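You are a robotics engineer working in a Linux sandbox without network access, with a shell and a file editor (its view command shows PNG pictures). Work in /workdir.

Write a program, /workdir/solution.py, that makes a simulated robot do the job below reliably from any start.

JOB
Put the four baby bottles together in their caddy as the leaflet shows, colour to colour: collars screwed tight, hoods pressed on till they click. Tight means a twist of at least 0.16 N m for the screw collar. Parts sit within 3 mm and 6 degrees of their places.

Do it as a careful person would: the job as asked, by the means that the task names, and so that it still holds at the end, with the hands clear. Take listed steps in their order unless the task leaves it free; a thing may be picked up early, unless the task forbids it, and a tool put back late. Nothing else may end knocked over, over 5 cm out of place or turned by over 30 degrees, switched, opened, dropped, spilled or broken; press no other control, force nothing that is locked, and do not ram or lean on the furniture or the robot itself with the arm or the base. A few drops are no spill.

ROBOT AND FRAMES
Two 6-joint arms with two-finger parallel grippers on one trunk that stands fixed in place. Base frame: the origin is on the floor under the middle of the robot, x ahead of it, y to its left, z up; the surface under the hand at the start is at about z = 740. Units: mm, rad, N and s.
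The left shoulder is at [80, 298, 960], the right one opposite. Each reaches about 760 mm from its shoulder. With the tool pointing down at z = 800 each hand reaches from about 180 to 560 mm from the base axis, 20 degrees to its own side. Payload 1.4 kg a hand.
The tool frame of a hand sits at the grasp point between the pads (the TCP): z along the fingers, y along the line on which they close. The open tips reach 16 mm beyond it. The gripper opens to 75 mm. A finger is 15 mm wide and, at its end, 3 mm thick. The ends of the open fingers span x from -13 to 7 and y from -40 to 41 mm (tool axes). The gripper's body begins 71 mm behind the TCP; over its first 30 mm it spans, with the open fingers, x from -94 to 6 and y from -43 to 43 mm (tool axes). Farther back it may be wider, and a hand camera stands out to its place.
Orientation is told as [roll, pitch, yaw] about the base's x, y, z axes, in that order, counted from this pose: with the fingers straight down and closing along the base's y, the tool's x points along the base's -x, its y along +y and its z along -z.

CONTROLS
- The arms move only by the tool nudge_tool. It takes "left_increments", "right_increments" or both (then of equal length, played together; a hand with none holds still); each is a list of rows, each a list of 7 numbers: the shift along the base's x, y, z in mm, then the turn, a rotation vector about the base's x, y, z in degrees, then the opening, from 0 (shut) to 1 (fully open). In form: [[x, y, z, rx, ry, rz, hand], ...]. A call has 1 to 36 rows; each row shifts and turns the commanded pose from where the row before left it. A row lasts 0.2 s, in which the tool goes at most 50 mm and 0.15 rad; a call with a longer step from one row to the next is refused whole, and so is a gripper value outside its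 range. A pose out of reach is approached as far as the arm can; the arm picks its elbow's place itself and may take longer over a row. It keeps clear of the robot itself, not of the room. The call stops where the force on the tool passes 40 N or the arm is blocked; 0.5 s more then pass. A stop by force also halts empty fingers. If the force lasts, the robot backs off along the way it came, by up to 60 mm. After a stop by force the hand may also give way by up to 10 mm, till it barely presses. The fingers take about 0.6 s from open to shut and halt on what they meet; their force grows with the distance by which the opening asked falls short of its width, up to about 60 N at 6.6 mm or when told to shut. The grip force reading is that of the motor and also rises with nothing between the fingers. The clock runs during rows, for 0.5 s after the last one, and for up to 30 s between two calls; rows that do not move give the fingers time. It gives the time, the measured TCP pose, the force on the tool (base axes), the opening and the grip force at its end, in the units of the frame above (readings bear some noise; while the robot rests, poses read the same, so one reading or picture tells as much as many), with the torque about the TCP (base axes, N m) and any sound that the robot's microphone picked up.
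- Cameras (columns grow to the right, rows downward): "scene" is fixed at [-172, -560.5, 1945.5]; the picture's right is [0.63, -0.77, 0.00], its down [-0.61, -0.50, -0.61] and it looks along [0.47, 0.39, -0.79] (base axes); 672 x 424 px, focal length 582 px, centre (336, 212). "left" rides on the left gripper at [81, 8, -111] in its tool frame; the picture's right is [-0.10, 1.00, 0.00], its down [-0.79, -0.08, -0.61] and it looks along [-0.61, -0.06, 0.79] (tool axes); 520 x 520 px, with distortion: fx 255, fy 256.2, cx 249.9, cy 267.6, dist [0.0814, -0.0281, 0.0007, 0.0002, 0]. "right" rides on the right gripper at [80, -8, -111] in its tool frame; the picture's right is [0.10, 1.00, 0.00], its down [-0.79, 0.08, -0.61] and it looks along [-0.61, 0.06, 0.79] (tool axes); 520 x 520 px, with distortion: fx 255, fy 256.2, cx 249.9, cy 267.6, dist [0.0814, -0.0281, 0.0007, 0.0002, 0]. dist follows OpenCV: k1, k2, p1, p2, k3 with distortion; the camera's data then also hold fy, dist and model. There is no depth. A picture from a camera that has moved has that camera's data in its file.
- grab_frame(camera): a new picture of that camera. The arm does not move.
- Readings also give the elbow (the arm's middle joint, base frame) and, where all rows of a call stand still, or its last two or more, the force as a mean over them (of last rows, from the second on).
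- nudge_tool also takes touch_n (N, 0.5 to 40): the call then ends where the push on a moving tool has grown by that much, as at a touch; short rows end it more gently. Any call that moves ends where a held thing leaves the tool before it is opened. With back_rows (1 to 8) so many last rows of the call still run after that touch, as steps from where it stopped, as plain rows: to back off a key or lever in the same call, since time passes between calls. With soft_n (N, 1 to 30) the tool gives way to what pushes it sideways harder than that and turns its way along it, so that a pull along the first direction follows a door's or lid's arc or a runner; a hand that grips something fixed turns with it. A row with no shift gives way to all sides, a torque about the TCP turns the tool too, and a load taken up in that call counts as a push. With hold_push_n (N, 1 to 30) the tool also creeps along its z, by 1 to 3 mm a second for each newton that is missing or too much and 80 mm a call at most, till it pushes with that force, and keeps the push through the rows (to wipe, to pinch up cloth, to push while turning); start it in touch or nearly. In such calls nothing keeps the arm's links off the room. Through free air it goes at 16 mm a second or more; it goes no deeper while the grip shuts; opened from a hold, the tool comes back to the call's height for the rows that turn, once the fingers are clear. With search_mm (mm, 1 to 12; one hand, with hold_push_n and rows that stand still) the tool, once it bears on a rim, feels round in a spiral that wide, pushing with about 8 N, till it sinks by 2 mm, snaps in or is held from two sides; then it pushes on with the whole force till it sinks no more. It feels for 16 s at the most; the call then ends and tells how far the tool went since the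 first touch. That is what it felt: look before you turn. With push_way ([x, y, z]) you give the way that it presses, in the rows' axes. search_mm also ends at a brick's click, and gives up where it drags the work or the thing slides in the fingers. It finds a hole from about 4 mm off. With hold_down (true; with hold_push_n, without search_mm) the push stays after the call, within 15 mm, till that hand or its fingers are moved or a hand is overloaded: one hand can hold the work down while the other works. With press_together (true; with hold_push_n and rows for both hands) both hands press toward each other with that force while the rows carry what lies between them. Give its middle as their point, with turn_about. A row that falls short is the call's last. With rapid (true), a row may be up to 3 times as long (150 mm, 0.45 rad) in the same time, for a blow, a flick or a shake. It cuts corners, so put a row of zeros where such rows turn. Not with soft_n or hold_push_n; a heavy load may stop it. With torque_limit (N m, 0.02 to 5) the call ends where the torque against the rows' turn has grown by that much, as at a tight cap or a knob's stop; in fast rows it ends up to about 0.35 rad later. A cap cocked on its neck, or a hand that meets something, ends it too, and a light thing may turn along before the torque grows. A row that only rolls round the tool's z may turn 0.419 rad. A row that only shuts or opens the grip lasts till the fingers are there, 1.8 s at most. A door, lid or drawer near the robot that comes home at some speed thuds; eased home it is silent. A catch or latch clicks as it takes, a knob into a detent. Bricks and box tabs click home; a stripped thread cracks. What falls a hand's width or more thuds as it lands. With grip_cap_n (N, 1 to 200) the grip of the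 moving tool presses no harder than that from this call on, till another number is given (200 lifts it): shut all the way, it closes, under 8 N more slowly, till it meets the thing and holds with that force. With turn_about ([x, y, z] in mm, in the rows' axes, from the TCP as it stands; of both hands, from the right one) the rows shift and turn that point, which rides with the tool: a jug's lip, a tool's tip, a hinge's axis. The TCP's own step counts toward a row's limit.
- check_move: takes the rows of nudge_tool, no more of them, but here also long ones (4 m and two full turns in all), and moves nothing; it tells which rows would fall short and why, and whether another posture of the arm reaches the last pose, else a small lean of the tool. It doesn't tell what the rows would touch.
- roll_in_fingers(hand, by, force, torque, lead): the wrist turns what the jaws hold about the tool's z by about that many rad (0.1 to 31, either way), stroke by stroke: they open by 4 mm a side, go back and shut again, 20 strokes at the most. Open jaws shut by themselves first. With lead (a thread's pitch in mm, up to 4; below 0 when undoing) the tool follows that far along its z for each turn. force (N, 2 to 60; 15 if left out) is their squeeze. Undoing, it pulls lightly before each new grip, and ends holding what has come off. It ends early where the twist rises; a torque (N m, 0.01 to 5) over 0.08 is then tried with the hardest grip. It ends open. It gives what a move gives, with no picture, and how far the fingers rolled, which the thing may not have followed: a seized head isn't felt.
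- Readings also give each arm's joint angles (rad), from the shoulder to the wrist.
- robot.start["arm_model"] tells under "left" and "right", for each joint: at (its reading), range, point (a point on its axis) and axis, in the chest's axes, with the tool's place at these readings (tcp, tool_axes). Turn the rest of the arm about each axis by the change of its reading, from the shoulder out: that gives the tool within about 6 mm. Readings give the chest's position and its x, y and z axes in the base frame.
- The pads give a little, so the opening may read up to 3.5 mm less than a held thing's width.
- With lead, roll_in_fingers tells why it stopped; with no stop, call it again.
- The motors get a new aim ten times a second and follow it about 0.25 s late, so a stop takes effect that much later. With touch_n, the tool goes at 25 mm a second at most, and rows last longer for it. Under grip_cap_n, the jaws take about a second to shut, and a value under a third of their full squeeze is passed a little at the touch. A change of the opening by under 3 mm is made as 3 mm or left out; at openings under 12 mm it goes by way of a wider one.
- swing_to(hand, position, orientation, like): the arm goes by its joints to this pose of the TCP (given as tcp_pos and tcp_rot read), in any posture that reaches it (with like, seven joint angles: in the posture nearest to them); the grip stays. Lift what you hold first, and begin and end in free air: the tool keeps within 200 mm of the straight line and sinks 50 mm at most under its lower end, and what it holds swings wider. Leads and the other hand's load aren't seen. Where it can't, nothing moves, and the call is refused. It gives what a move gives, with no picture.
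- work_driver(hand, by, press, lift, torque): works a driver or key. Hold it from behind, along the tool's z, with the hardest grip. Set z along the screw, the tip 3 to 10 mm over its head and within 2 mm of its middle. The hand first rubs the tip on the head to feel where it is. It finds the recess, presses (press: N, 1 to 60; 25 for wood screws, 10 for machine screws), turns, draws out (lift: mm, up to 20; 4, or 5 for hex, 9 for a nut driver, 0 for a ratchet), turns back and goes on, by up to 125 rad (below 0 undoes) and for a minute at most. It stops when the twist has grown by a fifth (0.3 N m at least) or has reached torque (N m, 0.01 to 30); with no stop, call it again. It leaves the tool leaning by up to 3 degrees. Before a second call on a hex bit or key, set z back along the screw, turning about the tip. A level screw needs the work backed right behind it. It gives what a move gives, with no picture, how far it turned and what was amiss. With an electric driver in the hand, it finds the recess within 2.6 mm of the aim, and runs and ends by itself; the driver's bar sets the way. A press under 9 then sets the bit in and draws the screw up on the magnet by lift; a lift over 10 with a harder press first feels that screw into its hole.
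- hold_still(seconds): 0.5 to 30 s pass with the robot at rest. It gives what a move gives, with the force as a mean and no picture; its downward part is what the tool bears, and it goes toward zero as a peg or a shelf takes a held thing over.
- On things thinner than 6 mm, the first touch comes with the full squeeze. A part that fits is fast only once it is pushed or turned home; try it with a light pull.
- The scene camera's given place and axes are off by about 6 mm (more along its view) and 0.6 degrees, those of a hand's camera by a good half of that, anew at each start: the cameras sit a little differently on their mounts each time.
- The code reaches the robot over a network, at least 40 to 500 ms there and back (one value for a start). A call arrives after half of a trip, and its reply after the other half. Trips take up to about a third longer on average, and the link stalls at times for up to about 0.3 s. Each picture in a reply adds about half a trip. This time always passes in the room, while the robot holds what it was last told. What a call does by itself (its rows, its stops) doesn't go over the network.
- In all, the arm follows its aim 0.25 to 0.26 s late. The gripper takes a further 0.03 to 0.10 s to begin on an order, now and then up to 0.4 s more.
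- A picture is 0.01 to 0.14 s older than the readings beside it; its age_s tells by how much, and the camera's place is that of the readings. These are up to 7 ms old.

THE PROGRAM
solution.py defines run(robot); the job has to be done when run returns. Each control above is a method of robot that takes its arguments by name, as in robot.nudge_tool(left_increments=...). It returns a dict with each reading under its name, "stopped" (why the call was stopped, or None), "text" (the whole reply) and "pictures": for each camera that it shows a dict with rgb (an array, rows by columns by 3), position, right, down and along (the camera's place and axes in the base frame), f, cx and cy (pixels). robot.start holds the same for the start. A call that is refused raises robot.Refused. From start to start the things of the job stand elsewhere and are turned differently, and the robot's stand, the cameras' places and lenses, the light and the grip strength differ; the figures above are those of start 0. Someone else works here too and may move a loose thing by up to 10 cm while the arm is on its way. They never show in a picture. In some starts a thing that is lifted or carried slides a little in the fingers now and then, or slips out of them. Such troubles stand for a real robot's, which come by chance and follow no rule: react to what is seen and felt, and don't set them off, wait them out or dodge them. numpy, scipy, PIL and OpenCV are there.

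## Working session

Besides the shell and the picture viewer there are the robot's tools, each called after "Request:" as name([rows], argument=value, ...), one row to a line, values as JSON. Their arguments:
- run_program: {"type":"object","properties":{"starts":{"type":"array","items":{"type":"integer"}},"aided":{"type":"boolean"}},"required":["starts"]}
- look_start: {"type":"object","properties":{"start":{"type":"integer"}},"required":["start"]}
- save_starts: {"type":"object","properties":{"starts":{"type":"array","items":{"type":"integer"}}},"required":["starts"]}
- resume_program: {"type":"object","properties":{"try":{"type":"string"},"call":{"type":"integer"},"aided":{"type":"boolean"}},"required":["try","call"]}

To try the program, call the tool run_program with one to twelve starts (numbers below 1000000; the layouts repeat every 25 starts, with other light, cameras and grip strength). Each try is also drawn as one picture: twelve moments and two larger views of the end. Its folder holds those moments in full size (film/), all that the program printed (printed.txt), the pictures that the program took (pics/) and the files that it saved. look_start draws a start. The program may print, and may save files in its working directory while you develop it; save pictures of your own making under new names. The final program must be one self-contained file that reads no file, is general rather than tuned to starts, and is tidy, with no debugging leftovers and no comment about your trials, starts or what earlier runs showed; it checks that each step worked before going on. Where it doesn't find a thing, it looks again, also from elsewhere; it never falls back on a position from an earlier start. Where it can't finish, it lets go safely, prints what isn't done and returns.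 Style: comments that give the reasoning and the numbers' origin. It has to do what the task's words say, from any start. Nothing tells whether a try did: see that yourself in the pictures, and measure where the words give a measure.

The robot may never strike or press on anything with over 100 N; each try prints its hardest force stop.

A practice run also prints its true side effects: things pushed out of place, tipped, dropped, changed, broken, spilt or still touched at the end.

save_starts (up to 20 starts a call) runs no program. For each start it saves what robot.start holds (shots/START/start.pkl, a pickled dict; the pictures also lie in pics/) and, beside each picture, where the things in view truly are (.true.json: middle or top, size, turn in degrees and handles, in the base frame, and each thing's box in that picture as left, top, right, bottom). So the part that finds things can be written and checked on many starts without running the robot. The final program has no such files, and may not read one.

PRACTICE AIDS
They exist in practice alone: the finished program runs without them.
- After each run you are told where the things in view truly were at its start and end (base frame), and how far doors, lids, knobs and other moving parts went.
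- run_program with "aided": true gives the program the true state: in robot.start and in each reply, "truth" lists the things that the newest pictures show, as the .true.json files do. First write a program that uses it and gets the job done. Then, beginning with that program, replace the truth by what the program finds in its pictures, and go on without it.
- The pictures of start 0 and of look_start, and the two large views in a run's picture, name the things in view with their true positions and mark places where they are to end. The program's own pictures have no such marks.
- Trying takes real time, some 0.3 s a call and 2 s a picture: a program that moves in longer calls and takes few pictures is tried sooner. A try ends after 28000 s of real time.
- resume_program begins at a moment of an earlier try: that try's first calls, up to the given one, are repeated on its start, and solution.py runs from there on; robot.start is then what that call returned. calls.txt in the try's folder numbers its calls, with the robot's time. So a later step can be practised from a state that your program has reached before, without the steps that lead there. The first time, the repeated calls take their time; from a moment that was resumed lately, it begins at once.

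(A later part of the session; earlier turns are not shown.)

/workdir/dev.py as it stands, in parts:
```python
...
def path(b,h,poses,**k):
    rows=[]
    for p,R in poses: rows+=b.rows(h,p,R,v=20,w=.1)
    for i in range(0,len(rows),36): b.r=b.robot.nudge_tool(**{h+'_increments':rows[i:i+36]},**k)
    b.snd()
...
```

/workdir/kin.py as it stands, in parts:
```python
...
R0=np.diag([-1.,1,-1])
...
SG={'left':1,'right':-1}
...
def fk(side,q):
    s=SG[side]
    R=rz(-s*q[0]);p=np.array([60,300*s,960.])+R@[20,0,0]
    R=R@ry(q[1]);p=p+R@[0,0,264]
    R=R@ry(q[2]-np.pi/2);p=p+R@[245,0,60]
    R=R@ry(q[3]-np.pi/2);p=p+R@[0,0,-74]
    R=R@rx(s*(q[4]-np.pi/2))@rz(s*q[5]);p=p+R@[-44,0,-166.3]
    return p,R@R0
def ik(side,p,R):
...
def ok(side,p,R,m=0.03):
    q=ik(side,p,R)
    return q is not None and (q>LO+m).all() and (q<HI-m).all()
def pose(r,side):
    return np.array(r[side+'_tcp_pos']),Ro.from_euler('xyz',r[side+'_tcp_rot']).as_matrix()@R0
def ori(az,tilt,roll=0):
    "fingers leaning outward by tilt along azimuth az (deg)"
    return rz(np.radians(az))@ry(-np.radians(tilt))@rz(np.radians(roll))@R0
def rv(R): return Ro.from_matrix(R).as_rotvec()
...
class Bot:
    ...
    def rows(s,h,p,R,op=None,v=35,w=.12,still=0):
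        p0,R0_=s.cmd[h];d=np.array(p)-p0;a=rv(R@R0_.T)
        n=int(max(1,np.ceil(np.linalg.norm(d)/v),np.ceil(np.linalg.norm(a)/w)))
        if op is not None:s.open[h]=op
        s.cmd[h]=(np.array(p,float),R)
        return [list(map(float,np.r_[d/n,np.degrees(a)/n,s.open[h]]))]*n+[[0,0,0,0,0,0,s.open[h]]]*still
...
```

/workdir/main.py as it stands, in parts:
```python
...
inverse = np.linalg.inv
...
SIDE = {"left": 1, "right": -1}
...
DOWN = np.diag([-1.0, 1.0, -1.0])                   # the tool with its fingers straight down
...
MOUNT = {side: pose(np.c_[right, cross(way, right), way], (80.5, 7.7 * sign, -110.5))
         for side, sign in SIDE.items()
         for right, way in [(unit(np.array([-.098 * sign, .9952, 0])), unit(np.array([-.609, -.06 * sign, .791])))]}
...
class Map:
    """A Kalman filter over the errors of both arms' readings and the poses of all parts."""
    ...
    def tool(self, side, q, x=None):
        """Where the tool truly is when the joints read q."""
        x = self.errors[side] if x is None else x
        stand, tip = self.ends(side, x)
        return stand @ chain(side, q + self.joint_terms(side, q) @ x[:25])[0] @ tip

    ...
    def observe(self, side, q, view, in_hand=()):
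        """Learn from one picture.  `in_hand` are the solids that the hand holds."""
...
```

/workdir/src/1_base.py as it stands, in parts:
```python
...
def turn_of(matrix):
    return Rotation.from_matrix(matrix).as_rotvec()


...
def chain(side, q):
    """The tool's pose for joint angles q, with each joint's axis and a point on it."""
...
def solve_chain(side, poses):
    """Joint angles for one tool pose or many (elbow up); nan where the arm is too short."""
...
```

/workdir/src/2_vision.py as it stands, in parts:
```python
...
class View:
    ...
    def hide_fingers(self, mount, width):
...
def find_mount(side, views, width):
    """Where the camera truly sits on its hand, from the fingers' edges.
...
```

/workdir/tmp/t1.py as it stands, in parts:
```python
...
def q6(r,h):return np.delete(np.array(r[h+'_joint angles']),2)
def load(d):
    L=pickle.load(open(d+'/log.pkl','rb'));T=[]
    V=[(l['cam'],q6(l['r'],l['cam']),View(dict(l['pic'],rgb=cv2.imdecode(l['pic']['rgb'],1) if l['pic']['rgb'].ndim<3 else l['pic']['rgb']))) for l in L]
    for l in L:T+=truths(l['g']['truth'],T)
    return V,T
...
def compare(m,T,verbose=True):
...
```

View /workdir/tmp/a.png

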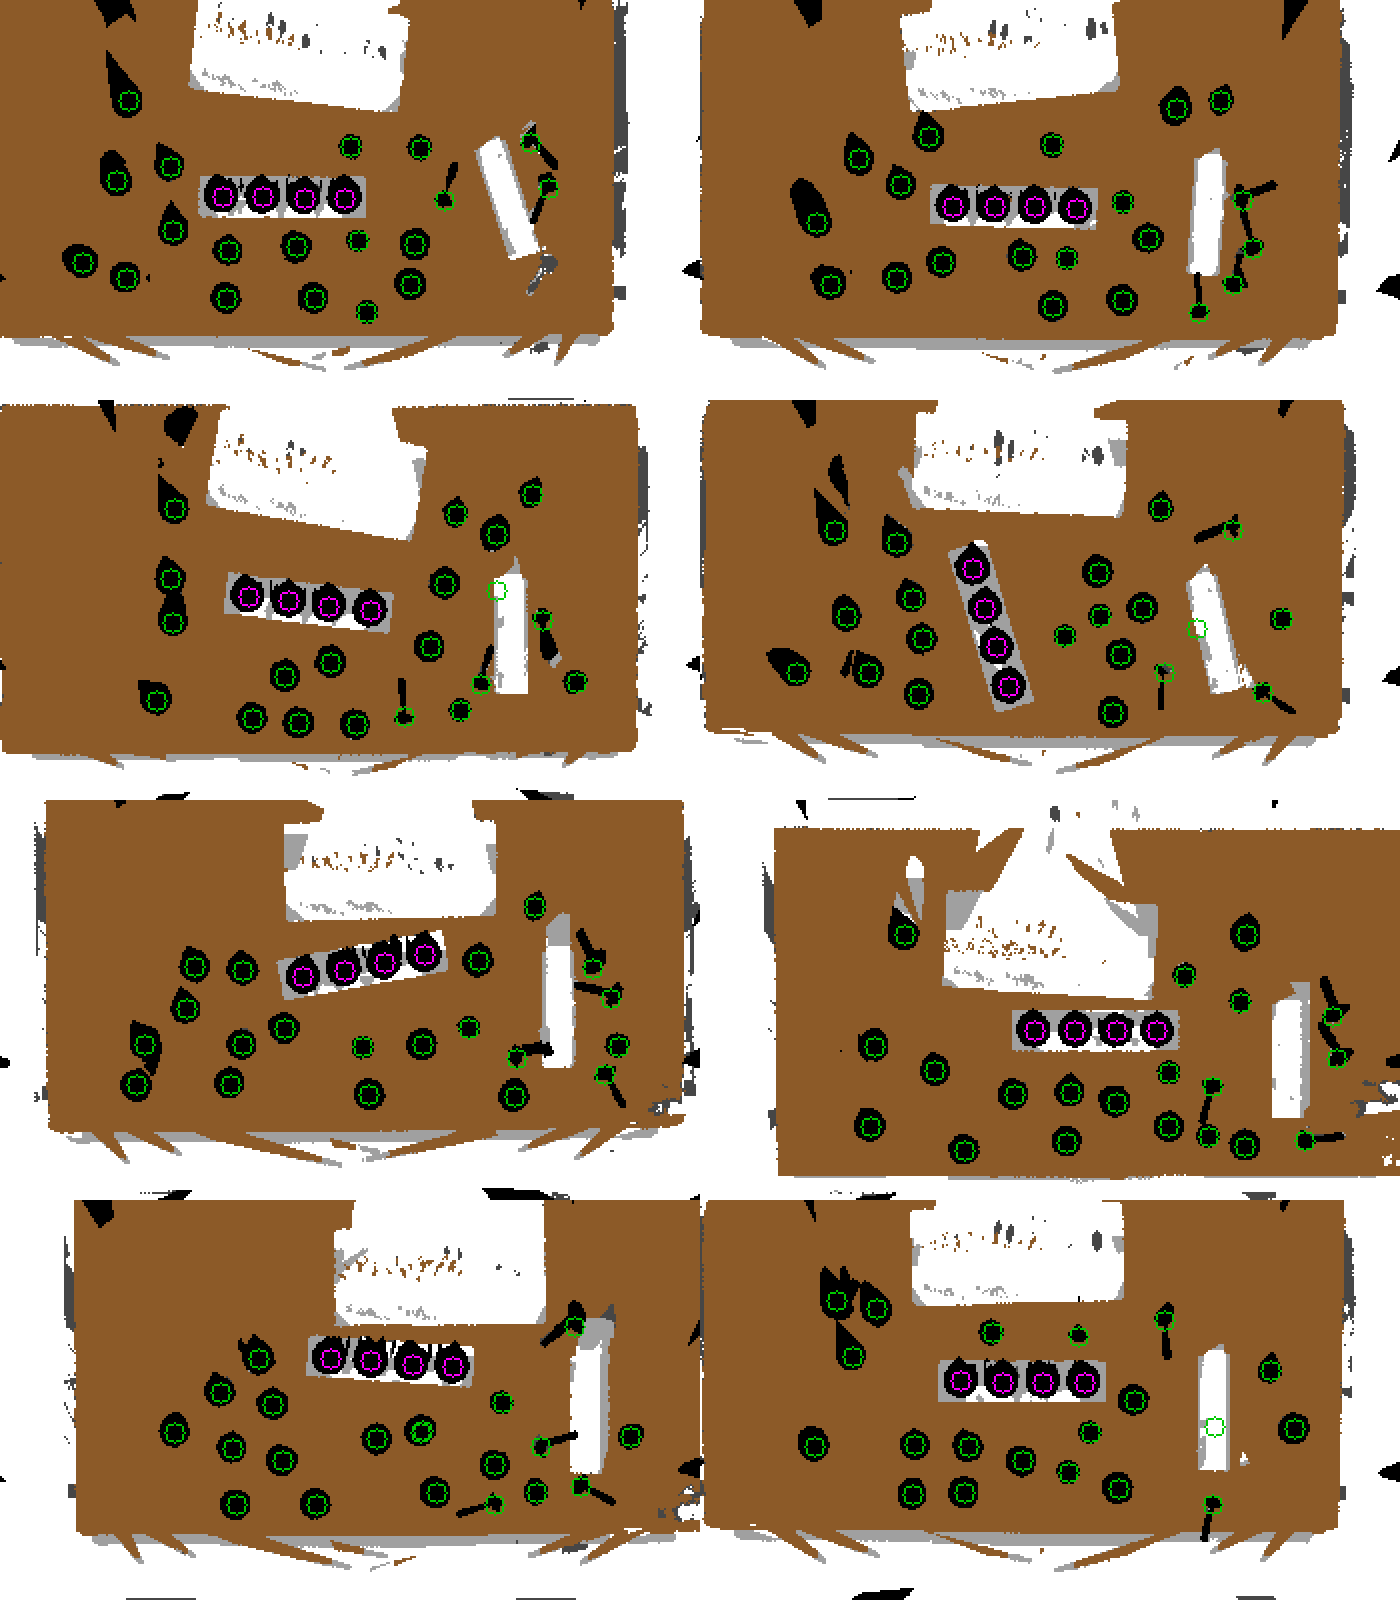

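```bash
cd /workdir && export OMP_NUM_THREADS=1 && cat > tmp/t4.py <<'E'
from t1 import *
np.set_printoptions(precision=4)
for st in '0 5 12'.split():
    L=pickle.load(open(f'runs/025_start{st}/log.pkl','rb'))
    for h in SIDE:
        A=[];B=[]
        for l in L:
            if l['cam']!=h:continue
            p=l['pic'];C=pose(np.c_[p['right'],p['down'],p['along']],p['position'])
            for T,o in((chain(h,q6(l['r'],h))[0],A),(pose(Rotation.from_euler('xyz',l['r'][h+'_tcp_rot']).as_matrix()@DOWN,l['r'][h+'_tcp_pos']),B)):
                m=inverse(T)@C;o.append(np.r_[m[:3,3],1000*turn_of(m[:3,:3]@MOUNT[h][:3,:3].T)])
        print(st,h[0],np.mean(A,0).round(2),np.std(A,0).round(2),'|',np.mean(B,0).round(2),np.std(B,0).round(2))
E
python3 tmp/t4.py
cat > solution.py <<'E'
import sys;sys.path.insert(0,'/workdir')
from kin import *
def run(robot):
    b=Bot(robot);b.quiet=True
    for h in SG:
        s=SG[h];a=np.radians(50*s);p=np.array([60+250*np.cos(a),300*s+250*np.sin(a),1000]);R=ori(50*s,5,0)
        robot.swing_to(hand=h,position=list(p),orientation=list(Ro.from_matrix(R@R0).as_euler('xyz')));b.cmd[h]=(p,R)
    h='left';first=1
    for z,t,ro in((770,0,0),(770,0,90),(770,0,-90),(770,40,0),(1000,0,0),(1000,0,-90)):
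      for r in(260,340,440):
        out=[]
        for az in(-45,-55,-62,-69,-76,-83):
            a=np.radians(az);p=np.array([60+r*np.cos(a),300+r*np.sin(a),z]);R=ori(az,t,ro)
            if not ok(h,p,R):out.append('ik');continue
            p0,R0_=b.cmd[h];p1=p+[120,60,0]*np.array(az<0)*0
            q0=ik(h,p0,R0_);q1=ik(h,p,R);rows=[];pp,RR=p0,R0_
            for u in np.linspace(0,1,13)[1:]:
                q=q0+(q1-q0)*min(1,u*2);q[0]=q0[0]+(q1[0]-q0[0])*u;pn,Rn=fk(h,q);rows.append([*map(float,pn-pp),*map(float,np.degrees(rv(Rn@RR.T))),1.]);pp,RR=pn,Rn
            c=robot.check_move(left_increments=rows);tx=c['text']
            bad='short' in tx or 'meet' in tx
            if first or (bad and first<1 and first>-2):print({k:v for k,v in c.items() if k!='text'},tx[:400]);first-=1
            out.append(f'{az}:{p[0]:.0f},{p[1]:.0f}'+(' X' if bad else ''))
        print(z,t,ro,r,out)
E
```

```text
0 l [  80.04    7.87 -110.01    0.1    -0.08   -0.03] [0.29 0.5  0.21 0.63 0.79 1.  ] | [  79.97    7.82 -109.99    0.18   -0.14    0.49] [0.4  0.54 0.12 1.05 0.69 0.8 ]
0 r [  80.22   -8.22 -110.47    0.15   -1.41    0.92] [0.32 0.23 0.18 0.5  1.17 1.28] | [  80.22   -8.25 -110.43    0.53   -0.57    1.29] [0.44 0.31 0.25 0.52 0.82 1.28]
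5 l [  80.88    8.03 -110.31    0.89    0.11   -1.7 ] [0.41 0.62 0.23 0.88 1.45 1.59] | [  80.99    8.   -110.35    0.48   -0.3    -1.57] [0.24 0.62 0.26 0.6  1.27 1.35]
5 r [  80.55   -7.53 -110.71    0.31    0.22    0.67] [0.33 0.34 0.51 0.43 1.97 1.72] | [  80.48   -7.47 -110.79    0.5    -0.46    0.45] [0.36 0.22 0.4  0.38 0.88 1.12]
12 l [  80.45    8.69 -110.     -0.22    0.03   -2.19] [0.52 0.34 0.31 1.42 1.59 1.83] | [  80.5     8.75 -109.99    0.42    0.6    -1.35] [0.55 0.39 0.29 1.1  0.53 1.43]
12 r [  80.11   -7.9  -110.54    0.53    0.15   -0.7 ] [0.23 0.26 0.28 1.62 1.24 1.72] | [  80.1    -7.82 -110.53    0.7     0.51   -0.59] [0.19 0.22 0.14 1.14 0.75 1.87]
```

Request:
run_program(starts=[12], aided=true)

```text
start 12: the program ran to its end; ended at 40 s after 98 calls; force stops 0; side effects: none; picture: runs/026_start12/film.png
truly, at the start (base frame, mm): bottle caddy middle [482.0, -90.0, 756.0], turned -90.0 degrees; baby bottle middle [360.0, -39.0, 790.0], turned -79.0 degrees; vent tube middle [544.0, -555.0, 753.0], turned -76.0 degrees; teat middle [272.0, -315.0, 760.0], turned -85.0 degrees; baby bottle middle [355.0, 74.0, 790.0], turned -128.0 degrees; vent tube middle [456.0, -559.0, 753.0], turned -66.0 degrees; teat middle [541.0, -379.0, 760.0], turned 64.0 degrees; baby bottle middle [674.0, 293.0, 790.0], turned 121.0 degrees; vent tube middle [341.0, -315.0, 753.0], turned 74.0 degrees; teat middle [398.0, -237.0, 760.0], turned 39.0 degrees; baby bottle middle [402.0, 231.0, 790.0], turned 36.0 degrees; vent tube middle [267.0, -540.0, 753.0], turned -174.0 degrees; teat middle [593.0, -269.0, 760.0], turned 96.0 degrees; screw collar middle [253.0, -389.0, 749.0], turned -17.0 degrees; bottle hood middle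 [292.0, 360.0, 764.0], turned -180.0 degrees; screw collar middle [261.0, -33.0, 749.0], turned 122.0 degrees
truly, at the end (base frame, mm): bottle caddy middle [482.0, -90.0, 756.0], turned -90.0 degrees; baby bottle middle [360.0, -39.0, 790.0], turned -79.0 degrees; vent tube middle [544.0, -555.0, 753.0], turned -76.0 degrees; teat middle [272.0, -315.0, 760.0], turned -85.0 degrees; baby bottle middle [355.0, 74.0, 790.0], turned -128.0 degrees; vent tube middle [456.0, -559.0, 753.0], turned -66.0 degrees; teat middle [541.0, -379.0, 760.0], turned 64.0 degrees; baby bottle middle [674.0, 293.0, 790.0], turned 121.0 degrees; vent tube middle [341.0, -315.0, 753.0], turned 74.0 degrees; teat middle [398.0, -237.0, 760.0], turned 39.0 degrees; baby bottle middle [402.0, 231.0, 790.0], turned 36.0 degrees; vent tube middle [267.0, -540.0, 753.0], turned -174.0 degrees; teat middle [593.0, -269.0, 760.0], turned 96.0 degrees; screw collar middle [253.0, -389.0, 749.0], turned -17.0 degrees; bottle hood middle [292.0, 360.0, 764.0], turned -180.0 degrees; screw collar middle [261.0, -33.0, 749.0], turned 122.0 degrees
s in reach
{'stopped': None, 'every row is in reach': '', 'truth': [{'name': 'bottle caddy', 'centre': [482.0, -90.0, 756.0], 'size': [335.0, 80.0, 32.0], 'yaw': -90.0, 'tilt': 0, 'foot_top_z': [740.0, 772.0]}, {'name': 'baby bottle', 'centre': [360.0, -39.0, 790.0], 'size': [54.0, 54.0, 100.0], 'yaw': -79.0, 'tilt': 0, 'foot_top_z': [740.0, 840.0]}, {'name': 'vent tube', 'centre': [544.0, -555.0, 753.0], 'size': [41.0, 40.0, 88.0], 'yaw': -76.0, 'tilt': 78, 'foot_top_z': [724.0, 781.0]}, {'name': 'teat', 'centre': [272.0, -315.0, 760.0], 'size': [41.0, 39.0, 40.0], 'yaw': -85.0, 'tilt': 0, 'foot_top_z': [740.0, 780.0]}, {'name': 'baby bottle', 'centre':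 [355.0, 74.0, 790.0], 'size': [54.0, 54.0, 100.0], 'yaw': -128.0, 'tilt': 0, 'foot_top_z': [740.0, 840.0]}, {'name': 'vent tube', 'centre': [456.0, -559.0, 753.0], 'size': [41.0, 40.0, 88.0], 'yaw': -66.0, 'tilt': 78, 'foot_top_z': [724.0, 781.0]}, {'name': 'teat', 'centre': [541.0, -379.0, 760.0], 'size': [41.0, 39.0, 40.0], 'yaw': 64.0, 'tilt': 0, 'foot_top_z': [740.0, 780.0]}, {'name': 'baby bottle', 'centre': [674.0, 293.0, 790.0], 'size': [54.0, 54.0, 100.0], 'yaw': 121.0, 'tilt': 0, 'foot_top_z': [740.0, 840.0]}, {'name': 'vent tube', 'centre': [341.0, -315.0, 753.0], 'size': [41.0, 40.0, 88.0], 'yaw': 74.0, 'tilt': 78, 'foot_top_z': [724.0, 781.0]}, {'name': 'teat', 'centre': [398.0, -237.0, 760.0], 'size': [41.0, 39.0, 40.0], 'yaw': 39.0, 'tilt': 0, 'foot_top_z': [740.0, 780.0]}, {'name': 'baby bottle', 'centre': [402.0, 231.0, 790.0], 'size': [54.0, 54.0, 100.0], 'yaw': 36.0, 'tilt': 0, 'foot_top_z': [740.0, 840.0]}, {'name': 'vent tube', 'centre': [267.0, -540.0, 753.0], 'size': [41.0, 40.0, 88.0], 'yaw': -174.0, 'tilt': 78, 'foot_top_z': [724.0, 781.0]}, {'name': 'teat', 'centre': [593.0, -269.0, 760.0], 'size': [41.0, 39.0, 40.0], 'yaw': 96.0, 'tilt': 0, 'foot_top_z': [740.0, 780.0]}, {'name': 'screw collar', 'centre': [253.0, -389.0, 749.0], 'size': [55.0, 55.0, 18.0], 'yaw': -17.0, 'tilt': 0, 'foot_top_z': [740.0, 758.0]}, {'name': 'bottle hood', 'centre': [292.0, 360.0, 764.0], 'size': [55.0, 55.0, 48.0], 'yaw': -180.0, 'tilt': 0, 'foot_top_z': [740.0, 788.0]}, {'name': 'screw collar', 'centre': [261.0, -33.0, 749.0], 'size': [55.0, 55.0, 18.0], 'yaw': 122.0, 'tilt': 0, 'foot_top_z': [740.0, 758.0]}], 'pictures': {}} every row is in reach
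1000 0 -90 340 ['-45:300,60', '-55:255,21', '-62:220,-0', '-69:182,-17', '-76:142,-30', '-83:101,-37']
1000 0 -90 440 ['ik', 'ik', 'ik', 'ik', 'ik', 'ik']
```

```bash
cd /workdir && grep -v "^{" runs/026_start12/printed.txt | cut -c1-200; grep "^{" runs/026_start12/printed.txt | sed "s/'truth.*'pictures'//" | cut -c1-600
```

```text
770 0 0 260 ['-45:244,116', '-55:209,87 X', '-62:182,70 X', '-69:153,57 X', '-76:123,48 X', '-83:92,42 X']
770 0 0 340 ['-45:300,60', '-55:255,21', '-62:220,-0 X', '-69:182,-17 X', '-76:142,-30 X', '-83:101,-37 X']
770 0 0 440 ['-45:371,-11', '-55:312,-60', '-62:267,-88', '-69:218,-111 X', '-76:166,-127 X', '-83:114,-137 X']
770 0 90 260 ['-45:244,116', '-55:209,87', '-62:182,70 X', '-69:153,57 X', '-76:123,48 X', '-83:92,42 X']
770 0 90 340 ['-45:300,60', '-55:255,21', '-62:220,-0', '-69:182,-17 X', '-76:142,-30 X', '-83:101,-37 X']
770 0 90 440 ['-45:371,-11', '-55:312,-60', '-62:267,-88', '-69:218,-111', '-76:166,-127 X', '-83:114,-137 X']
770 0 -90 260 ['-45:244,116 X', '-55:209,87 X', '-62:182,70 X', '-69:153,57 X', '-76:123,48 X', '-83:92,42 X']
770 0 -90 340 ['-45:300,60', '-55:255,21 X', '-62:220,-0 X', '-69:182,-17 X', '-76:142,-30 X', '-83:101,-37 X']
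770 0 -90 440 ['-45:371,-11', '-55:312,-60', '-62:267,-88 X', '-69:218,-111 X', '-76:166,-127 X', '-83:114,-137 X']
770 40 0 260 ['-45:244,116 X', '-55:209,87 X', '-62:182,70 X', '-69:153,57 X', '-76:123,48 X', '-83:92,42 X']
770 40 0 340 ['-45:300,60', '-55:255,21', '-62:220,-0 X', '-69:182,-17 X', '-76:142,-30 X', '-83:101,-37 X']
770 40 0 440 ['-45:371,-11', '-55:312,-60', '-62:267,-88', '-69:218,-111 X', '-76:166,-127 X', '-83:114,-137 X']
1000 0 0 260 ['-45:244,116', '-55:209,87', '-62:182,70', '-69:153,57', '-76:123,48', '-83:92,42']
1000 0 0 340 ['-45:300,60', '-55:255,21', '-62:220,-0', '-69:182,-17', '-76:142,-30', '-83:101,-37']
1000 0 0 440 ['ik', 'ik', 'ik', 'ik', 'ik', 'ik']
1000 0 -90 260 ['-45:244,116', '-55:209,87', '-62:182,70', '-69:153,57', '-76:123,48', '-83:92,42']
1000 0 -90 340 ['-45:300,60', '-55:255,21', '-62:220,-0', '-69:182,-17', '-76:142,-30', '-83:101,-37']
1000 0 -90 440 ['ik', 'ik', 'ik', 'ik', 'ik', 'ik']
{'stopped': None, 'every row is in reach': '', : {}} every row is in reach
{'stopped': None, 'left hand would fall short': "row 12 (row 12: the arm would meet the robot's body; short by 13.0 mm and 0.052 rad; no clear posture reaches the last pose from here; it does with the tool turned by [-0.157, 0.209, 0.0] rad about the base axes)", : {}} left hand would fall short: row 12 (row 12: the arm would meet the robot's body; short by 13.0 mm and 0.052 rad; no clear posture reaches the last pose from here; it does with the tool turned by [-0.157, 0.209, 0.0] rad about the base axes)
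{'stopped': None, 'left hand would fall short': "row 12 (row 12: the arm would meet the robot's body; short by 42.0 mm and 0.175 rad; no clear posture reaches the last pose from here)", : {}} left hand would fall short: row 12 (row 12: the arm would meet the robot's body; short by 42.0 mm and 0.175 rad; no clear posture reaches the last pose from here)
{'stopped': None, 'left hand would fall short': "row 11, 12 (row 11: the arm would meet the robot's body; short by 29.0 mm and 0.122 rad; no clear posture reaches the last pose from here)", : {}} left hand would fall short: row 11, 12 (row 11: the arm would meet the robot's body; short by 29.0 mm and 0.122 rad; no clear posture reaches the last pose from here)
{'stopped': None, 'left hand would fall short': "row 10, 11, 12 (row 10: the arm would meet the robot's body; short by 11.0 mm and 0.052 rad; no clear posture reaches the last pose from here)", : {}} left hand would fall short: row 10, 11, 12 (row 10: the arm would meet the robot's body; short by 11.0 mm and 0.052 rad; no clear posture reaches the last pose from here)
{'stopped': None, 'left hand would fall short': "row 10, 11, 12 (row 10: the arm would meet the robot's body; short by 40.0 mm and 0.157 rad; no clear posture reaches the last pose from here)", : {}} left hand would fall short: row 10, 11, 12 (row 10: the arm would meet the robot's body; short by 40.0 mm and 0.157 rad; no clear posture reaches the last pose from here)
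{'stopped': None, 'every row is in reach': '', : {}} every row is in reach
{'stopped': None, 'every row is in reach': '', : {}} every row is in reach
{'stopped': None, 'left hand would fall short': "row 12 (row 12: the arm would meet the robot's body; short by 5.0 mm and 0.017 rad; no clear posture reaches the last pose from here; it does with the tool turned by [-0.122, 0.227, 0.0] rad about the base axes)", : {}} left hand would fall short: row 12 (row 12: the arm would meet the robot's body; short by 5.0 mm and 0.017 rad; no clear posture reaches the last pose from here; it does with the tool turned by [-0.122, 0.227, 0.0] rad about the base axes)
{'stopped': None, 'left hand would fall short': "row 12 (row 12: the arm would meet the robot's body; short by 46.0 mm and 0.14 rad; no clear posture reaches the last pose from here)", : {}} left hand would fall short: row 12 (row 12: the arm would meet the robot's body; short by 46.0 mm and 0.14 rad; no clear posture reaches the last pose from here)
{'stopped': None, 'left hand would fall short': "row 11, 12 (row 11: the arm would meet the robot's body; short by 24.0 mm and 0.07 rad; no clear posture reaches the last pose from here)", : {}} left hand would fall short: row 11, 12 (row 11: the arm would meet the robot's body; short by 24.0 mm and 0.07 rad; no clear posture reaches the last pose from here)
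{'stopped': None, 'left hand would fall short': "row 11, 12 (row 11: the arm would meet the robot's body; short by 61.0 mm and 0.192 rad; no clear posture reaches the last pose from here)", : {}} left hand would fall short: row 11, 12 (row 11: the arm would meet the robot's body; short by 61.0 mm and 0.192 rad; no clear posture reaches the last pose from here)
{'stopped': None, 'every row is in reach': '', : {}} every row is in reach
{'stopped': None, 'every row is in reach': '', : {}} every row is in reach
{'stopped': None, 'every row is in reach': '', : {}} every row is in reach
{'stopped': None, 'left hand would fall short': "row 12 (row 12: the arm would meet the robot's body; short by 10.0 mm and 0.017 rad; no clear posture reaches the last pose from here; it does with the tool turned by [-0.087, 0.244, 0.0] rad about the base axes)", : {}} left hand would fall short: row 12 (row 12: the arm would meet the robot's body; short by 10.0 mm and 0.017 rad; no clear posture reaches the last pose from here; it does with the tool turned by [-0.087, 0.244, 0.0] rad about the base axes)
{'stopped': None, 'left hand would fall short': "row 12 (row 12: the arm would meet the robot's body; short by 62.0 mm and 0.14 rad; no clear posture reaches the last pose from here)", : {}} left hand would fall short: row 12 (row 12: the arm would meet the robot's body; short by 62.0 mm and 0.14 rad; no clear posture reaches the last pose from here)
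{'stopped': None, 'left hand would fall short': "row 11, 12 (row 11: the arm would meet the robot's body; short by 31.0 mm and 0.07 rad; no clear posture reaches the last pose from here)", : {}} left hand would fall short: row 11, 12 (row 11: the arm would meet the robot's body; short by 31.0 mm and 0.07 rad; no clear posture reaches the last pose from here)
{'stopped': None, 'every row is in reach': '', : {}} every row is in reach
{'stopped': None, 'every row is in reach': '', : {}} every row is in reach
{'stopped': None, 'left hand would fall short': "row 12 (row 12: the arm would meet the robot's body; short by 28.0 mm and 0.105 rad; no clear posture reaches the last pose from here; it does with the tool turned by [-0.244, 0.454, 0.0] rad about the base axes)", : {}} left hand would fall short: row 12 (row 12: the arm would meet the robot's body; short by 28.0 mm and 0.105 rad; no clear posture reaches the last pose from here; it does with the tool turned by [-0.244, 0.454, 0.0] rad about the base axes)
{'stopped': None, 'left hand would fall short': "row 11, 12 (row 11: the arm would meet the robot's body; short by 15.0 mm and 0.052 rad; no clear posture reaches the last pose from here)", : {}} left hand would fall short: row 11, 12 (row 11: the arm would meet the robot's body; short by 15.0 mm and 0.052 rad; no clear posture reaches the last pose from here)
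{'stopped': None, 'left hand would fall short': "row 11, 12 (row 11: the arm would meet the robot's body; short by 42.0 mm and 0.175 rad; no clear posture reaches the last pose from here)", : {}} left hand would fall short: row 11, 12 (row 11: the arm would meet the robot's body; short by 42.0 mm and 0.175 rad; no clear posture reaches the last pose from here)
{'stopped': None, 'left hand would fall short': "row 10, 11, 12 (row 10: the arm would meet the robot's body; short by 29.0 mm and 0.105 rad; no clear posture reaches the last pose from here)", : {}} left hand would fall short: row 10, 11, 12 (row 10: the arm would meet the robot's body; short by 29.0 mm and 0.105 rad; no clear posture reaches the last pose from here)
{'stopped': None, 'every row is in reach': '', : {}} every row is in reach
{'stopped': None, 'every row is in reach': '', : {}} every row is in reach
{'stopped': None, 'every row is in reach': '', : {}} every row is in reach
{'stopped': None, 'left hand would fall short': "row 12 (row 12: the arm would meet the robot's body; short by 15.0 mm and 0.052 rad; no clear posture reaches the last pose from here; it does with the tool turned by [-0.087, 0.244, 0.0] rad about the base axes)", : {}} left hand would fall short: row 12 (row 12: the arm would meet the robot's body; short by 15.0 mm and 0.052 rad; no clear posture reaches the last pose from here; it does with the tool turned by [-0.087, 0.244, 0.0] rad about the base axes)
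{'stopped': None, 'left hand would fall short': "row 12 (row 12: the arm would meet the robot's body; short by 54.0 mm and 0.157 rad; no clear posture reaches the last pose from here)", : {}} left hand would fall short: row 12 (row 12: the arm would meet the robot's body; short by 54.0 mm and 0.157 rad; no clear posture reaches the last pose from here)
{'stopped': None, 'left hand would fall short': "row 11, 12 (row 11: the arm would meet the robot's body; short by 34.0 mm and 0.105 rad; no clear posture reaches the last pose from here)", : {}} left hand would fall short: row 11, 12 (row 11: the arm would meet the robot's body; short by 34.0 mm and 0.105 rad; no clear posture reaches the last pose from here)
{'stopped': None, 'every row is in reach': '', : {}} every row is in reach
{'stopped': None, 'every row is in reach': '', : {}} every row is in reach
{'stopped': None, 'every row is in reach': '', : {}} every row is in reach
{'stopped': None, 'every row is in reach': '', : {}} every row is in reach
{'stopped': None, 'left hand would fall short': "row 12 (row 12: the arm would meet the robot's body; short by 25.0 mm and 0.052 rad; no clear posture reaches the last pose from here)", : {}} left hand would fall short: row 12 (row 12: the arm would meet the robot's body; short by 25.0 mm and 0.052 rad; no clear posture reaches the last pose from here)
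{'stopped': None, 'left hand would fall short': "row 12 (row 12: the arm would meet the robot's body; short by 77.0 mm and 0.175 rad; no clear posture reaches the last pose from here)", : {}} left hand would fall short: row 12 (row 12: the arm would meet the robot's body; short by 77.0 mm and 0.175 rad; no clear posture reaches the last pose from here)
{'stopped': None, 'left hand would fall short': "row 12 (row 12: the arm would meet the robot's body; short by 41.0 mm and 0.157 rad; no clear posture reaches the last pose from here; it does with the tool turned by [-0.367, 0.367, 0.0] rad about the base axes)", : {}} left hand would fall short: row 12 (row 12: the arm would meet the robot's body; short by 41.0 mm and 0.157 rad; no clear posture reaches the last pose from here; it does with the tool turned by [-0.367, 0.367, 0.0] rad about the base axes)
{'stopped': None, 'left hand would fall short': "row 11, 12 (row 11: the arm would meet the robot's body; short by 41.0 mm and 0.157 rad; no clear posture reaches the last pose from here)", : {}} left hand would fall short: row 11, 12 (row 11: the arm would meet the robot's body; short by 41.0 mm and 0.157 rad; no clear posture reaches the last pose from here)
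{'stopped': None, 'left hand would fall short': "row 10, 11, 12 (row 10: the arm would meet the robot's body; short by 26.0 mm and 0.105 rad; no clear posture reaches the last pose from here)", : {}} left hand would fall short: row 10, 11, 12 (row 10: the arm would meet the robot's body; short by 26.0 mm and 0.105 rad; no clear posture reaches the last pose from here)
{'stopped': None, 'left hand would fall short': "row 9, 10, 11, 12 (row 9: the arm would meet the robot's body; short by 3.0 mm and 0.017 rad; no clear posture reaches the last pose from here)", : {}} left hand would fall short: row 9, 10, 11, 12 (row 9: the arm would meet the robot's body; short by 3.0 mm and 0.017 rad; no clear posture reaches the last pose from here)
{'stopped': None, 'left hand would fall short': "row 9, 10, 11, 12 (row 9: the arm would meet the robot's body; short by 29.0 mm and 0.122 rad; no clear posture reaches the last pose from here)", : {}} left hand would fall short: row 9, 10, 11, 12 (row 9: the arm would meet the robot's body; short by 29.0 mm and 0.122 rad; no clear posture reaches the last pose from here)
{'stopped': None, 'left hand would fall short': "row 9, 10, 11, 12 (row 9: the arm would meet the robot's body; short by 49.0 mm and 0.192 rad; no clear posture reaches the last pose from here)", : {}} left hand would fall short: row 9, 10, 11, 12 (row 9: the arm would meet the robot's body; short by 49.0 mm and 0.192 rad; no clear posture reaches the last pose from here)
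{'stopped': None, 'every row is in reach': '', : {}} every row is in reach
{'stopped': None, 'left hand would fall short': "row 12 (row 12: the arm would meet the robot's body; short by 26.0 mm and 0.087 rad; no clear posture reaches the last pose from here; it does with the tool turned by [0.436, 0.297, 0.0] rad about the base axes)", : {}} left hand would fall short: row 12 (row 12: the arm would meet the robot's body; short by 26.0 mm and 0.087 rad; no clear posture reaches the last pose from here; it does with the tool turned by [0.436, 0.297, 0.0] rad about the base axes)
{'stopped': None, 'left hand would fall short': "row 11, 12 (row 11: the arm would meet the robot's body; short by 10.0 mm and 0.035 rad; no clear posture reaches the last pose from here)", : {}} left hand would fall short: row 11, 12 (row 11: the arm would meet the robot's body; short by 10.0 mm and 0.035 rad; no clear posture reaches the last pose from here)
{'stopped': None, 'left hand would fall short': "row 11, 12 (row 11: the arm would meet the robot's body; short by 49.0 mm and 0.14 rad; no clear posture reaches the last pose from here)", : {}} left hand would fall short: row 11, 12 (row 11: the arm would meet the robot's body; short by 49.0 mm and 0.14 rad; no clear posture reaches the last pose from here)
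{'stopped': None, 'left hand would fall short': "row 10, 11, 12 (row 10: the arm would meet the robot's body; short by 19.0 mm and 0.052 rad; no clear posture reaches the last pose from here)", : {}} left hand would fall short: row 10, 11, 12 (row 10: the arm would meet the robot's body; short by 19.0 mm and 0.052 rad; no clear posture reaches the last pose from here)
{'stopped': None, 'left hand would fall short': "row 10, 11, 12 (row 10: the arm would meet the robot's body; short by 54.0 mm and 0.157 rad; no clear posture reaches the last pose from here)", : {}} left hand would fall short: row 10, 11, 12 (row 10: the arm would meet the robot's body; short by 54.0 mm and 0.157 rad; no clear posture reaches the last pose from here)
{'stopped': None, 'every row is in reach': '', : {}} every row is in reach
{'stopped': None, 'every row is in reach': '', : {}} every row is in reach
{'stopped': None, 'left hand would fall short': "row 12 (row 12: the arm would meet the robot's body; short by 11.0 mm and 0.035 rad; no clear posture reaches the last pose from here; it does with the tool turned by [-0.122, 0.227, 0.0] rad about the base axes)", : {}} left hand would fall short: row 12 (row 12: the arm would meet the robot's body; short by 11.0 mm and 0.035 rad; no clear posture reaches the last pose from here; it does with the tool turned by [-0.122, 0.227, 0.0] rad about the base axes)
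{'stopped': None, 'left hand would fall short': "row 12 (row 12: the arm would meet the robot's body; short by 67.0 mm and 0.14 rad; no clear posture reaches the last pose from here)", : {}} left hand would fall short: row 12 (row 12: the arm would meet the robot's body; short by 67.0 mm and 0.14 rad; no clear posture reaches the last pose from here)
{'stopped': None, 'left hand would fall short': "row 11, 12 (row 11: the arm would meet the robot's body; short by 36.0 mm and 0.087 rad; no clear posture reaches the last pose from here)", : {}} left hand would fall short: row 11, 12 (row 11: the arm would meet the robot's body; short by 36.0 mm and 0.087 rad; no clear posture reaches the last pose from here)
{'stopped': None, 'left hand would fall short': "row 11, 12 (row 11: the arm would meet the robot's body; short by 85.0 mm and 0.192 rad; no clear posture reaches the last pose from here)", : {}} left hand would fall short: row 11, 12 (row 11: the arm would meet the robot's body; short by 85.0 mm and 0.192 rad; no clear posture reaches the last pose from here)
{'stopped': None, 'left hand would fall short': "row 7, 8, 9, 10, 11, 12 (row 7: the arm would meet the robot's body; short by 39.0 mm and 0.14 rad; no clear posture reaches the last pose from here; it does with the tool turned by [-0.279, 0.279, -0.332] rad about the base axes)", : {}} left hand would fall short: row 7, 8, 9, 10, 11, 12 (row 7: the arm would meet the robot's body; short by 39.0 mm and 0.14 rad; no clear posture reaches the last pose from here; it does with the tool turned by [-0.279, 0.279, -0.332] rad about the base axes)
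{'stopped': None, 'left hand would fall short': "row 6, 7, 8, 9, 10, 11, 12 (row 6: the arm would meet the robot's body; short by 3.0 mm and 0.017 rad; no clear posture reaches the last pose from here)", : {}} left hand would fall short: row 6, 7, 8, 9, 10, 11, 12 (row 6: the arm would meet the robot's body; short by 3.0 mm and 0.017 rad; no clear posture reaches the last pose from here)
{'stopped': None, 'left hand would fall short': "row 6, 7, 8, 9, 10, 11, 12 (row 6: the arm would meet the robot's body; short by 3.0 mm and 0.017 rad; no clear posture reaches the last pose from here)", : {}} left hand would fall short: row 6, 7, 8, 9, 10, 11, 12 (row 6: the arm would meet the robot's body; short by 3.0 mm and 0.017 rad; no clear posture reaches the last pose from here)
{'stopped': None, 'left hand would fall short': "row 6, 7, 8, 9, 10, 11, 12 (row 6: the arm would meet the robot's body; short by 5.0 mm and 0.017 rad; no clear posture reaches the last pose from here)", : {}} left hand would fall short: row 6, 7, 8, 9, 10, 11, 12 (row 6: the arm would meet the robot's body; short by 5.0 mm and 0.017 rad; no clear posture reaches the last pose from here)
{'stopped': None, 'left hand would fall short': "row 6, 7, 8, 9, 10, 11, 12 (row 6: the arm would meet the robot's body; short by 8.0 mm and 0.035 rad; no clear posture reaches the last pose from here)", : {}} left hand would fall short: row 6, 7, 8, 9, 10, 11, 12 (row 6: the arm would meet the robot's body; short by 8.0 mm and 0.035 rad; no clear posture reaches the last pose from here)
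{'stopped': None, 'left hand would fall short': "row 6, 7, 8, 9, 10, 11, 12 (row 6: the arm would meet the robot's body; short by 12.0 mm and 0.052 rad; no clear posture reaches the last pose from here)", : {}} left hand would fall short: row 6, 7, 8, 9, 10, 11, 12 (row 6: the arm would meet the robot's body; short by 12.0 mm and 0.052 rad; no clear posture reaches the last pose from here)
{'stopped': None, 'every row is in reach': '', : {}} every row is in reach
{'stopped': None, 'every row is in reach': '', : {}} every row is in reach
{'stopped': None, 'left hand would fall short': "row 12 (row 12: the arm would meet the robot's body; short by 42.0 mm and 0.122 rad; no clear posture reaches the last pose from here; it does with the tool turned by [-0.192, 0.349, -0.332] rad about the base axes)", : {}} left hand would fall short: row 12 (row 12: the arm would meet the robot's body; short by 42.0 mm and 0.122 rad; no clear posture reaches the last pose from here; it does with the tool turned by [-0.192, 0.349, -0.332] rad about the base axes)
{'stopped': None, 'left hand would fall short': "row 11, 12 (row 11: the arm would meet the robot's body; short by 23.0 mm and 0.07 rad; no clear posture reaches the last pose from here)", : {}} left hand would fall short: row 11, 12 (row 11: the arm would meet the robot's body; short by 23.0 mm and 0.07 rad; no clear posture reaches the last pose from here)
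{'stopped': None, 'left hand would fall short': "row 11, 12 (row 11: the arm would meet the robot's body; short by 60.0 mm and 0.175 rad; no clear posture reaches the last pose from here)", : {}} left hand would fall short: row 11, 12 (row 11: the arm would meet the robot's body; short by 60.0 mm and 0.175 rad; no clear posture reaches the last pose from here)
{'stopped': None, 'left hand would fall short': "row 10, 11, 12 (row 10: the arm would meet the robot's body; short by 40.0 mm and 0.122 rad; no clear posture reaches the last pose from here)", : {}} left hand would fall short: row 10, 11, 12 (row 10: the arm would meet the robot's body; short by 40.0 mm and 0.122 rad; no clear posture reaches the last pose from here)
{'stopped': None, 'every row is in reach': '', : {}} every row is in reach
{'stopped': None, 'every row is in reach': '', : {}} every row is in reach
{'stopped': None, 'every row is in reach': '', : {}} every row is in reach
{'stopped': None, 'left hand would fall short': "row 12 (row 12: the arm would meet the robot's body; short by 27.0 mm and 0.052 rad; no clear posture reaches the last pose from here; it does with the tool turned by [-0.14, 0.367, -0.332] rad about the base axes)", : {}} left hand would fall short: row 12 (row 12: the arm would meet the robot's body; short by 27.0 mm and 0.052 rad; no clear posture reaches the last pose from here; it does with the tool turned by [-0.14, 0.367, -0.332] rad about the base axes)
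{'stopped': None, 'left hand would fall short': "row 12 (row 12: the arm would meet the robot's body; short by 78.0 mm and 0.175 rad; no clear posture reaches the last pose from here)", : {}} left hand would fall short: row 12 (row 12: the arm would meet the robot's body; short by 78.0 mm and 0.175 rad; no clear posture reaches the last pose from here)
{'stopped': None, 'left hand would fall short': "row 11, 12 (row 11: the arm would meet the robot's body; short by 46.0 mm and 0.105 rad; no clear posture reaches the last pose from here)", : {}} left hand would fall short: row 11, 12 (row 11: the arm would meet the robot's body; short by 46.0 mm and 0.105 rad; no clear posture reaches the last pose from here)
{'stopped': None, 'every row is in reach': '', : {}} every row is in reach
{'stopped': None, 'every row is in reach': '', : {}} every row is in reach
{'stopped': None, 'every row is in reach': '', : {}} every row is in reach
{'stopped': None, 'every row is in reach': '', : {}} every row is in reach
{'stopped': None, 'every row is in reach': '', : {}} every row is in reach
{'stopped': None, 'every row is in reach': '', : {}} every row is in reach
{'stopped': None, 'every row is in reach': '', : {}} every row is in reach
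{'stopped': None, 'every row is in reach': '', : {}} every row is in reach
{'stopped': None, 'every row is in reach': '', : {}} every row is in reach
{'stopped': None, 'every row is in reach': '', : {}} every row is in reach
{'stopped': None, 'every row is in reach': '', : {}} every row is in reach
{'stopped': None, 'every row is in reach': '', : {}} every row is in reach
{'stopped': None, 'every row is in reach': '', : {}} every row is in reach
{'stopped': None, 'every row is in reach': '', : {}} every row is in reach
{'stopped': None, 'every row is in reach': '', : {}} every row is in reach
{'stopped': None, 'every row is in reach': '', : {}} every row is in reach
{'stopped': None, 'every row is in reach': '', : {}} every row is in reach
{'stopped': None, 'every row is in reach': '', : {}} every row is in reach
{'stopped': None, 'every row is in reach': '', : {}} every row is in reach
{'stopped': None, 'every row is in reach': '', : {}} every row is in reach
{'stopped': None, 'every row is in reach': '', : {}} every row is in reach
{'stopped': None, 'every row is in reach': '', : {}} every row is in reach
{'stopped': None, 'every row is in reach': '', : {}} every row is in reach
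{'stopped': None, 'every row is in reach': '', : {}} every row is in reach
```

```bash
cd /workdir && export OMP_NUM_THREADS=1
cat > tmp/t4.py <<'E'
from t1 import *
for h in SIDE:
    A=[];B=[];D=[]
    for st in range(25):
        r=pickle.load(open(f'shots/{st}/start.pkl','rb'));p=r['pictures'][h];C=pose(np.c_[p['right'],p['down'],p['along']],p['position'])
        for T,o in((chain(h,q6(r,h))[0],A),(pose(Rotation.from_euler('xyz',r[h+'_tcp_rot']).as_matrix()@DOWN,r[h+'_tcp_pos']),B)):
            m=inverse(T)@C;o.append(np.r_[m[:3,3],1000*turn_of(m[:3,:3]@MOUNT[h][:3,:3].T)])
    print(h[0],np.mean(A,0),np.std(A,0),'|',np.mean(B,0),np.std(B,0))
L=pickle.load(open('runs/007_start0/log.pkl','rb'));h='left'
for l in L[:8]:
    p=l['pic'];C=pose(np.c_[p['right'],p['down'],p['along']],p['position']);T=chain(h,q6(l['r'],h))[0];print(l['cam'],(inverse(T)@C)[:3,3],T[:3,3]-l['r'][h+'_tcp_pos'],1000*(solve_chain(h,C@inverse(MOUNT[h]))-q6(l['r'],h)))
E
python3 tmp/t4.py
```

```text
l [  80.43    7.84 -110.12    0.52   -0.03   -0.45] [0.66 0.55 0.23 0.95 1.27 0.96] | [  80.46    7.92 -110.15    0.38   -0.16   -0.33] [0.69 0.52 0.25 0.77 0.86 0.81]
r [  80.36   -7.81 -110.53    0.13    0.09    0.7 ] [0.39 0.44 0.21 0.83 1.23 1.14] | [  80.43   -7.86 -110.6     0.17   -0.06    0.53] [0.3  0.4  0.17 0.81 1.04 0.96]
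left [  80.32    7.32 -109.84] [ 0.17  0.41 -0.02] [ 0.28  2.18 -1.8  -1.22 -1.13 -0.17]
left [  79.36    7.15 -110.49] [ 0.18  0.1  -0.45] [ 2.41  3.24 -7.21  3.31 -3.16 -2.13]
left [  80.93    7.17 -110.13] [-0.04  0.4  -0.19] [ 0.71  2.96 -1.61 -1.99  0.54 -1.48]
left [  80.94    7.43 -109.62] [0.08 0.14 0.42] [-0.26  2.94  0.66 -2.24 -0.39 -0.74]
left [  80.74    7.06 -109.72] [ 0.23 -0.27  0.2 ] [-0.3   3.54 -1.1  -1.66  0.74 -0.54]
left [  80.19    8.45 -109.84] [-0.03  0.22 -0.22] [-0.24  3.18 -3.29 -1.71 -0.84 -0.13]
left [  80.18    7.96 -109.92] [ 0.11  0.09 -0.33] [ 0.64  2.1  -1.07 -1.6  -0.17 -1.43]
left [  79.34    7.92 -109.44] [0.26 0.12 0.73] [ 1.8   4.02 -4.44  0.59 -1.91 -0.18]
```

```bash
cd /workdir && export OMP_NUM_THREADS=1 && cat > tmp/t5.py <<'E'
from t1 import *
st=sys.argv[1]
L=pickle.load(open(f'runs/007_start{st}/log.pkl','rb'));V,T=load(f'runs/007_start{st}')
mounts={h:find_mount(h,[v for s,q,v in V if s==h][::6],75.) for h in SIDE}
for h,q,v in V:v.hide_fingers(mounts[h],75.)
del_=[]
for mode in('joint','pose','pic'):
    m=Map(mounts);D=[];t=time.time()
    for l,(h,q,v) in zip(L,V):
        p=l['pic'];C=pose(np.c_[p['right'],p['down'],p['along']],p['position'])
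        if mode=='pic':q=solve_chain(h,C@inverse(MOUNT[h]))
        if mode=='pose':q=solve_chain(h,pose(Rotation.from_euler('xyz',l['r'][h+'_tcp_rot']).as_matrix()@DOWN,l['r'][h+'_tcp_pos']))
        x=m.errors[h].copy();x[m.PASSING]=0;a=m.tool(h,q,x);m.observe(h,q,v);b=m.tool(h,q)
        if sum(b.last==m.looks for b in m.bodies)>3:D.append(np.r_[(b-a)[:3,3],1000*turn_of(b[:3,:3]@a[:3,:3].T)])
    D=np.array(D);print(mode,len(D),1.48*np.median(abs(D),0),round(time.time()-t));compare(m,T)
E
python3 tmp/t5.py 0 > tmp/o1 & python3 tmp/t5.py 12 > tmp/o2; wait; grep -v extra tmp/o1 tmp/o2 | cut -c1-150
```

```text
tmp/o1:joint 106 [0.51 0.89 0.51 1.67 1.41 2.78] 12
tmp/o1: n 18 shift [-6.22 -1.24] rms 0.54 max 1.1 bottle minseen [5, 15, 21, 29, 29] vent [(-0.3, 0.6), (-1.3, 0.4), (-0.5, 0.8)]
tmp/o1:pose 106 [0.42 0.81 0.46 1.38 1.48 2.98] 10
tmp/o1: n 18 shift [-6.27 -0.95] rms 0.57 max 1.2 bottle minseen [5, 15, 22, 29, 29] vent [(-0.3, 0.6), (-0.5, 0.5), (0.1, 1.0)]
tmp/o1:pic 106 [0.37 0.85 0.46 1.39 1.54 2.86] 13
tmp/o1: n 18 shift [-5.82 -1.02] rms 0.55 max 1.2 bottle minseen [5, 15, 21, 29, 29] vent [(-0.3, 0.5), (-0.5, 0.5), (-0.3, 0.9)]
tmp/o2:joint 100 [0.44 0.74 0.58 1.9  1.45 2.93] 12
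tmp/o2: n 17 shift [5.91 2.08] rms 0.72 max 2.2 bottle minseen [4, 9, 13, 17, 29] vent [(-0.1, 0.5), (-1.1, 0.8)]
tmp/o2:pose 101 [0.33 0.75 0.52 1.93 1.69 2.99] 10
tmp/o2: n 17 shift [5.63 1.87] rms 0.74 max 2.3 bottle minseen [4, 9, 13, 17, 29] vent [(-0.1, 0.5), (-1.2, 0.8)]
tmp/o2:pic 101 [0.27 0.75 0.37 1.49 1.1  2.9 ] 13
tmp/o2: n 17 shift [6.09 2.56] rms 0.7 max 2.1 bottle minseen [4, 9, 13, 17, 29] vent [(-0.2, 0.5), (-1.2, 0.8)]
```

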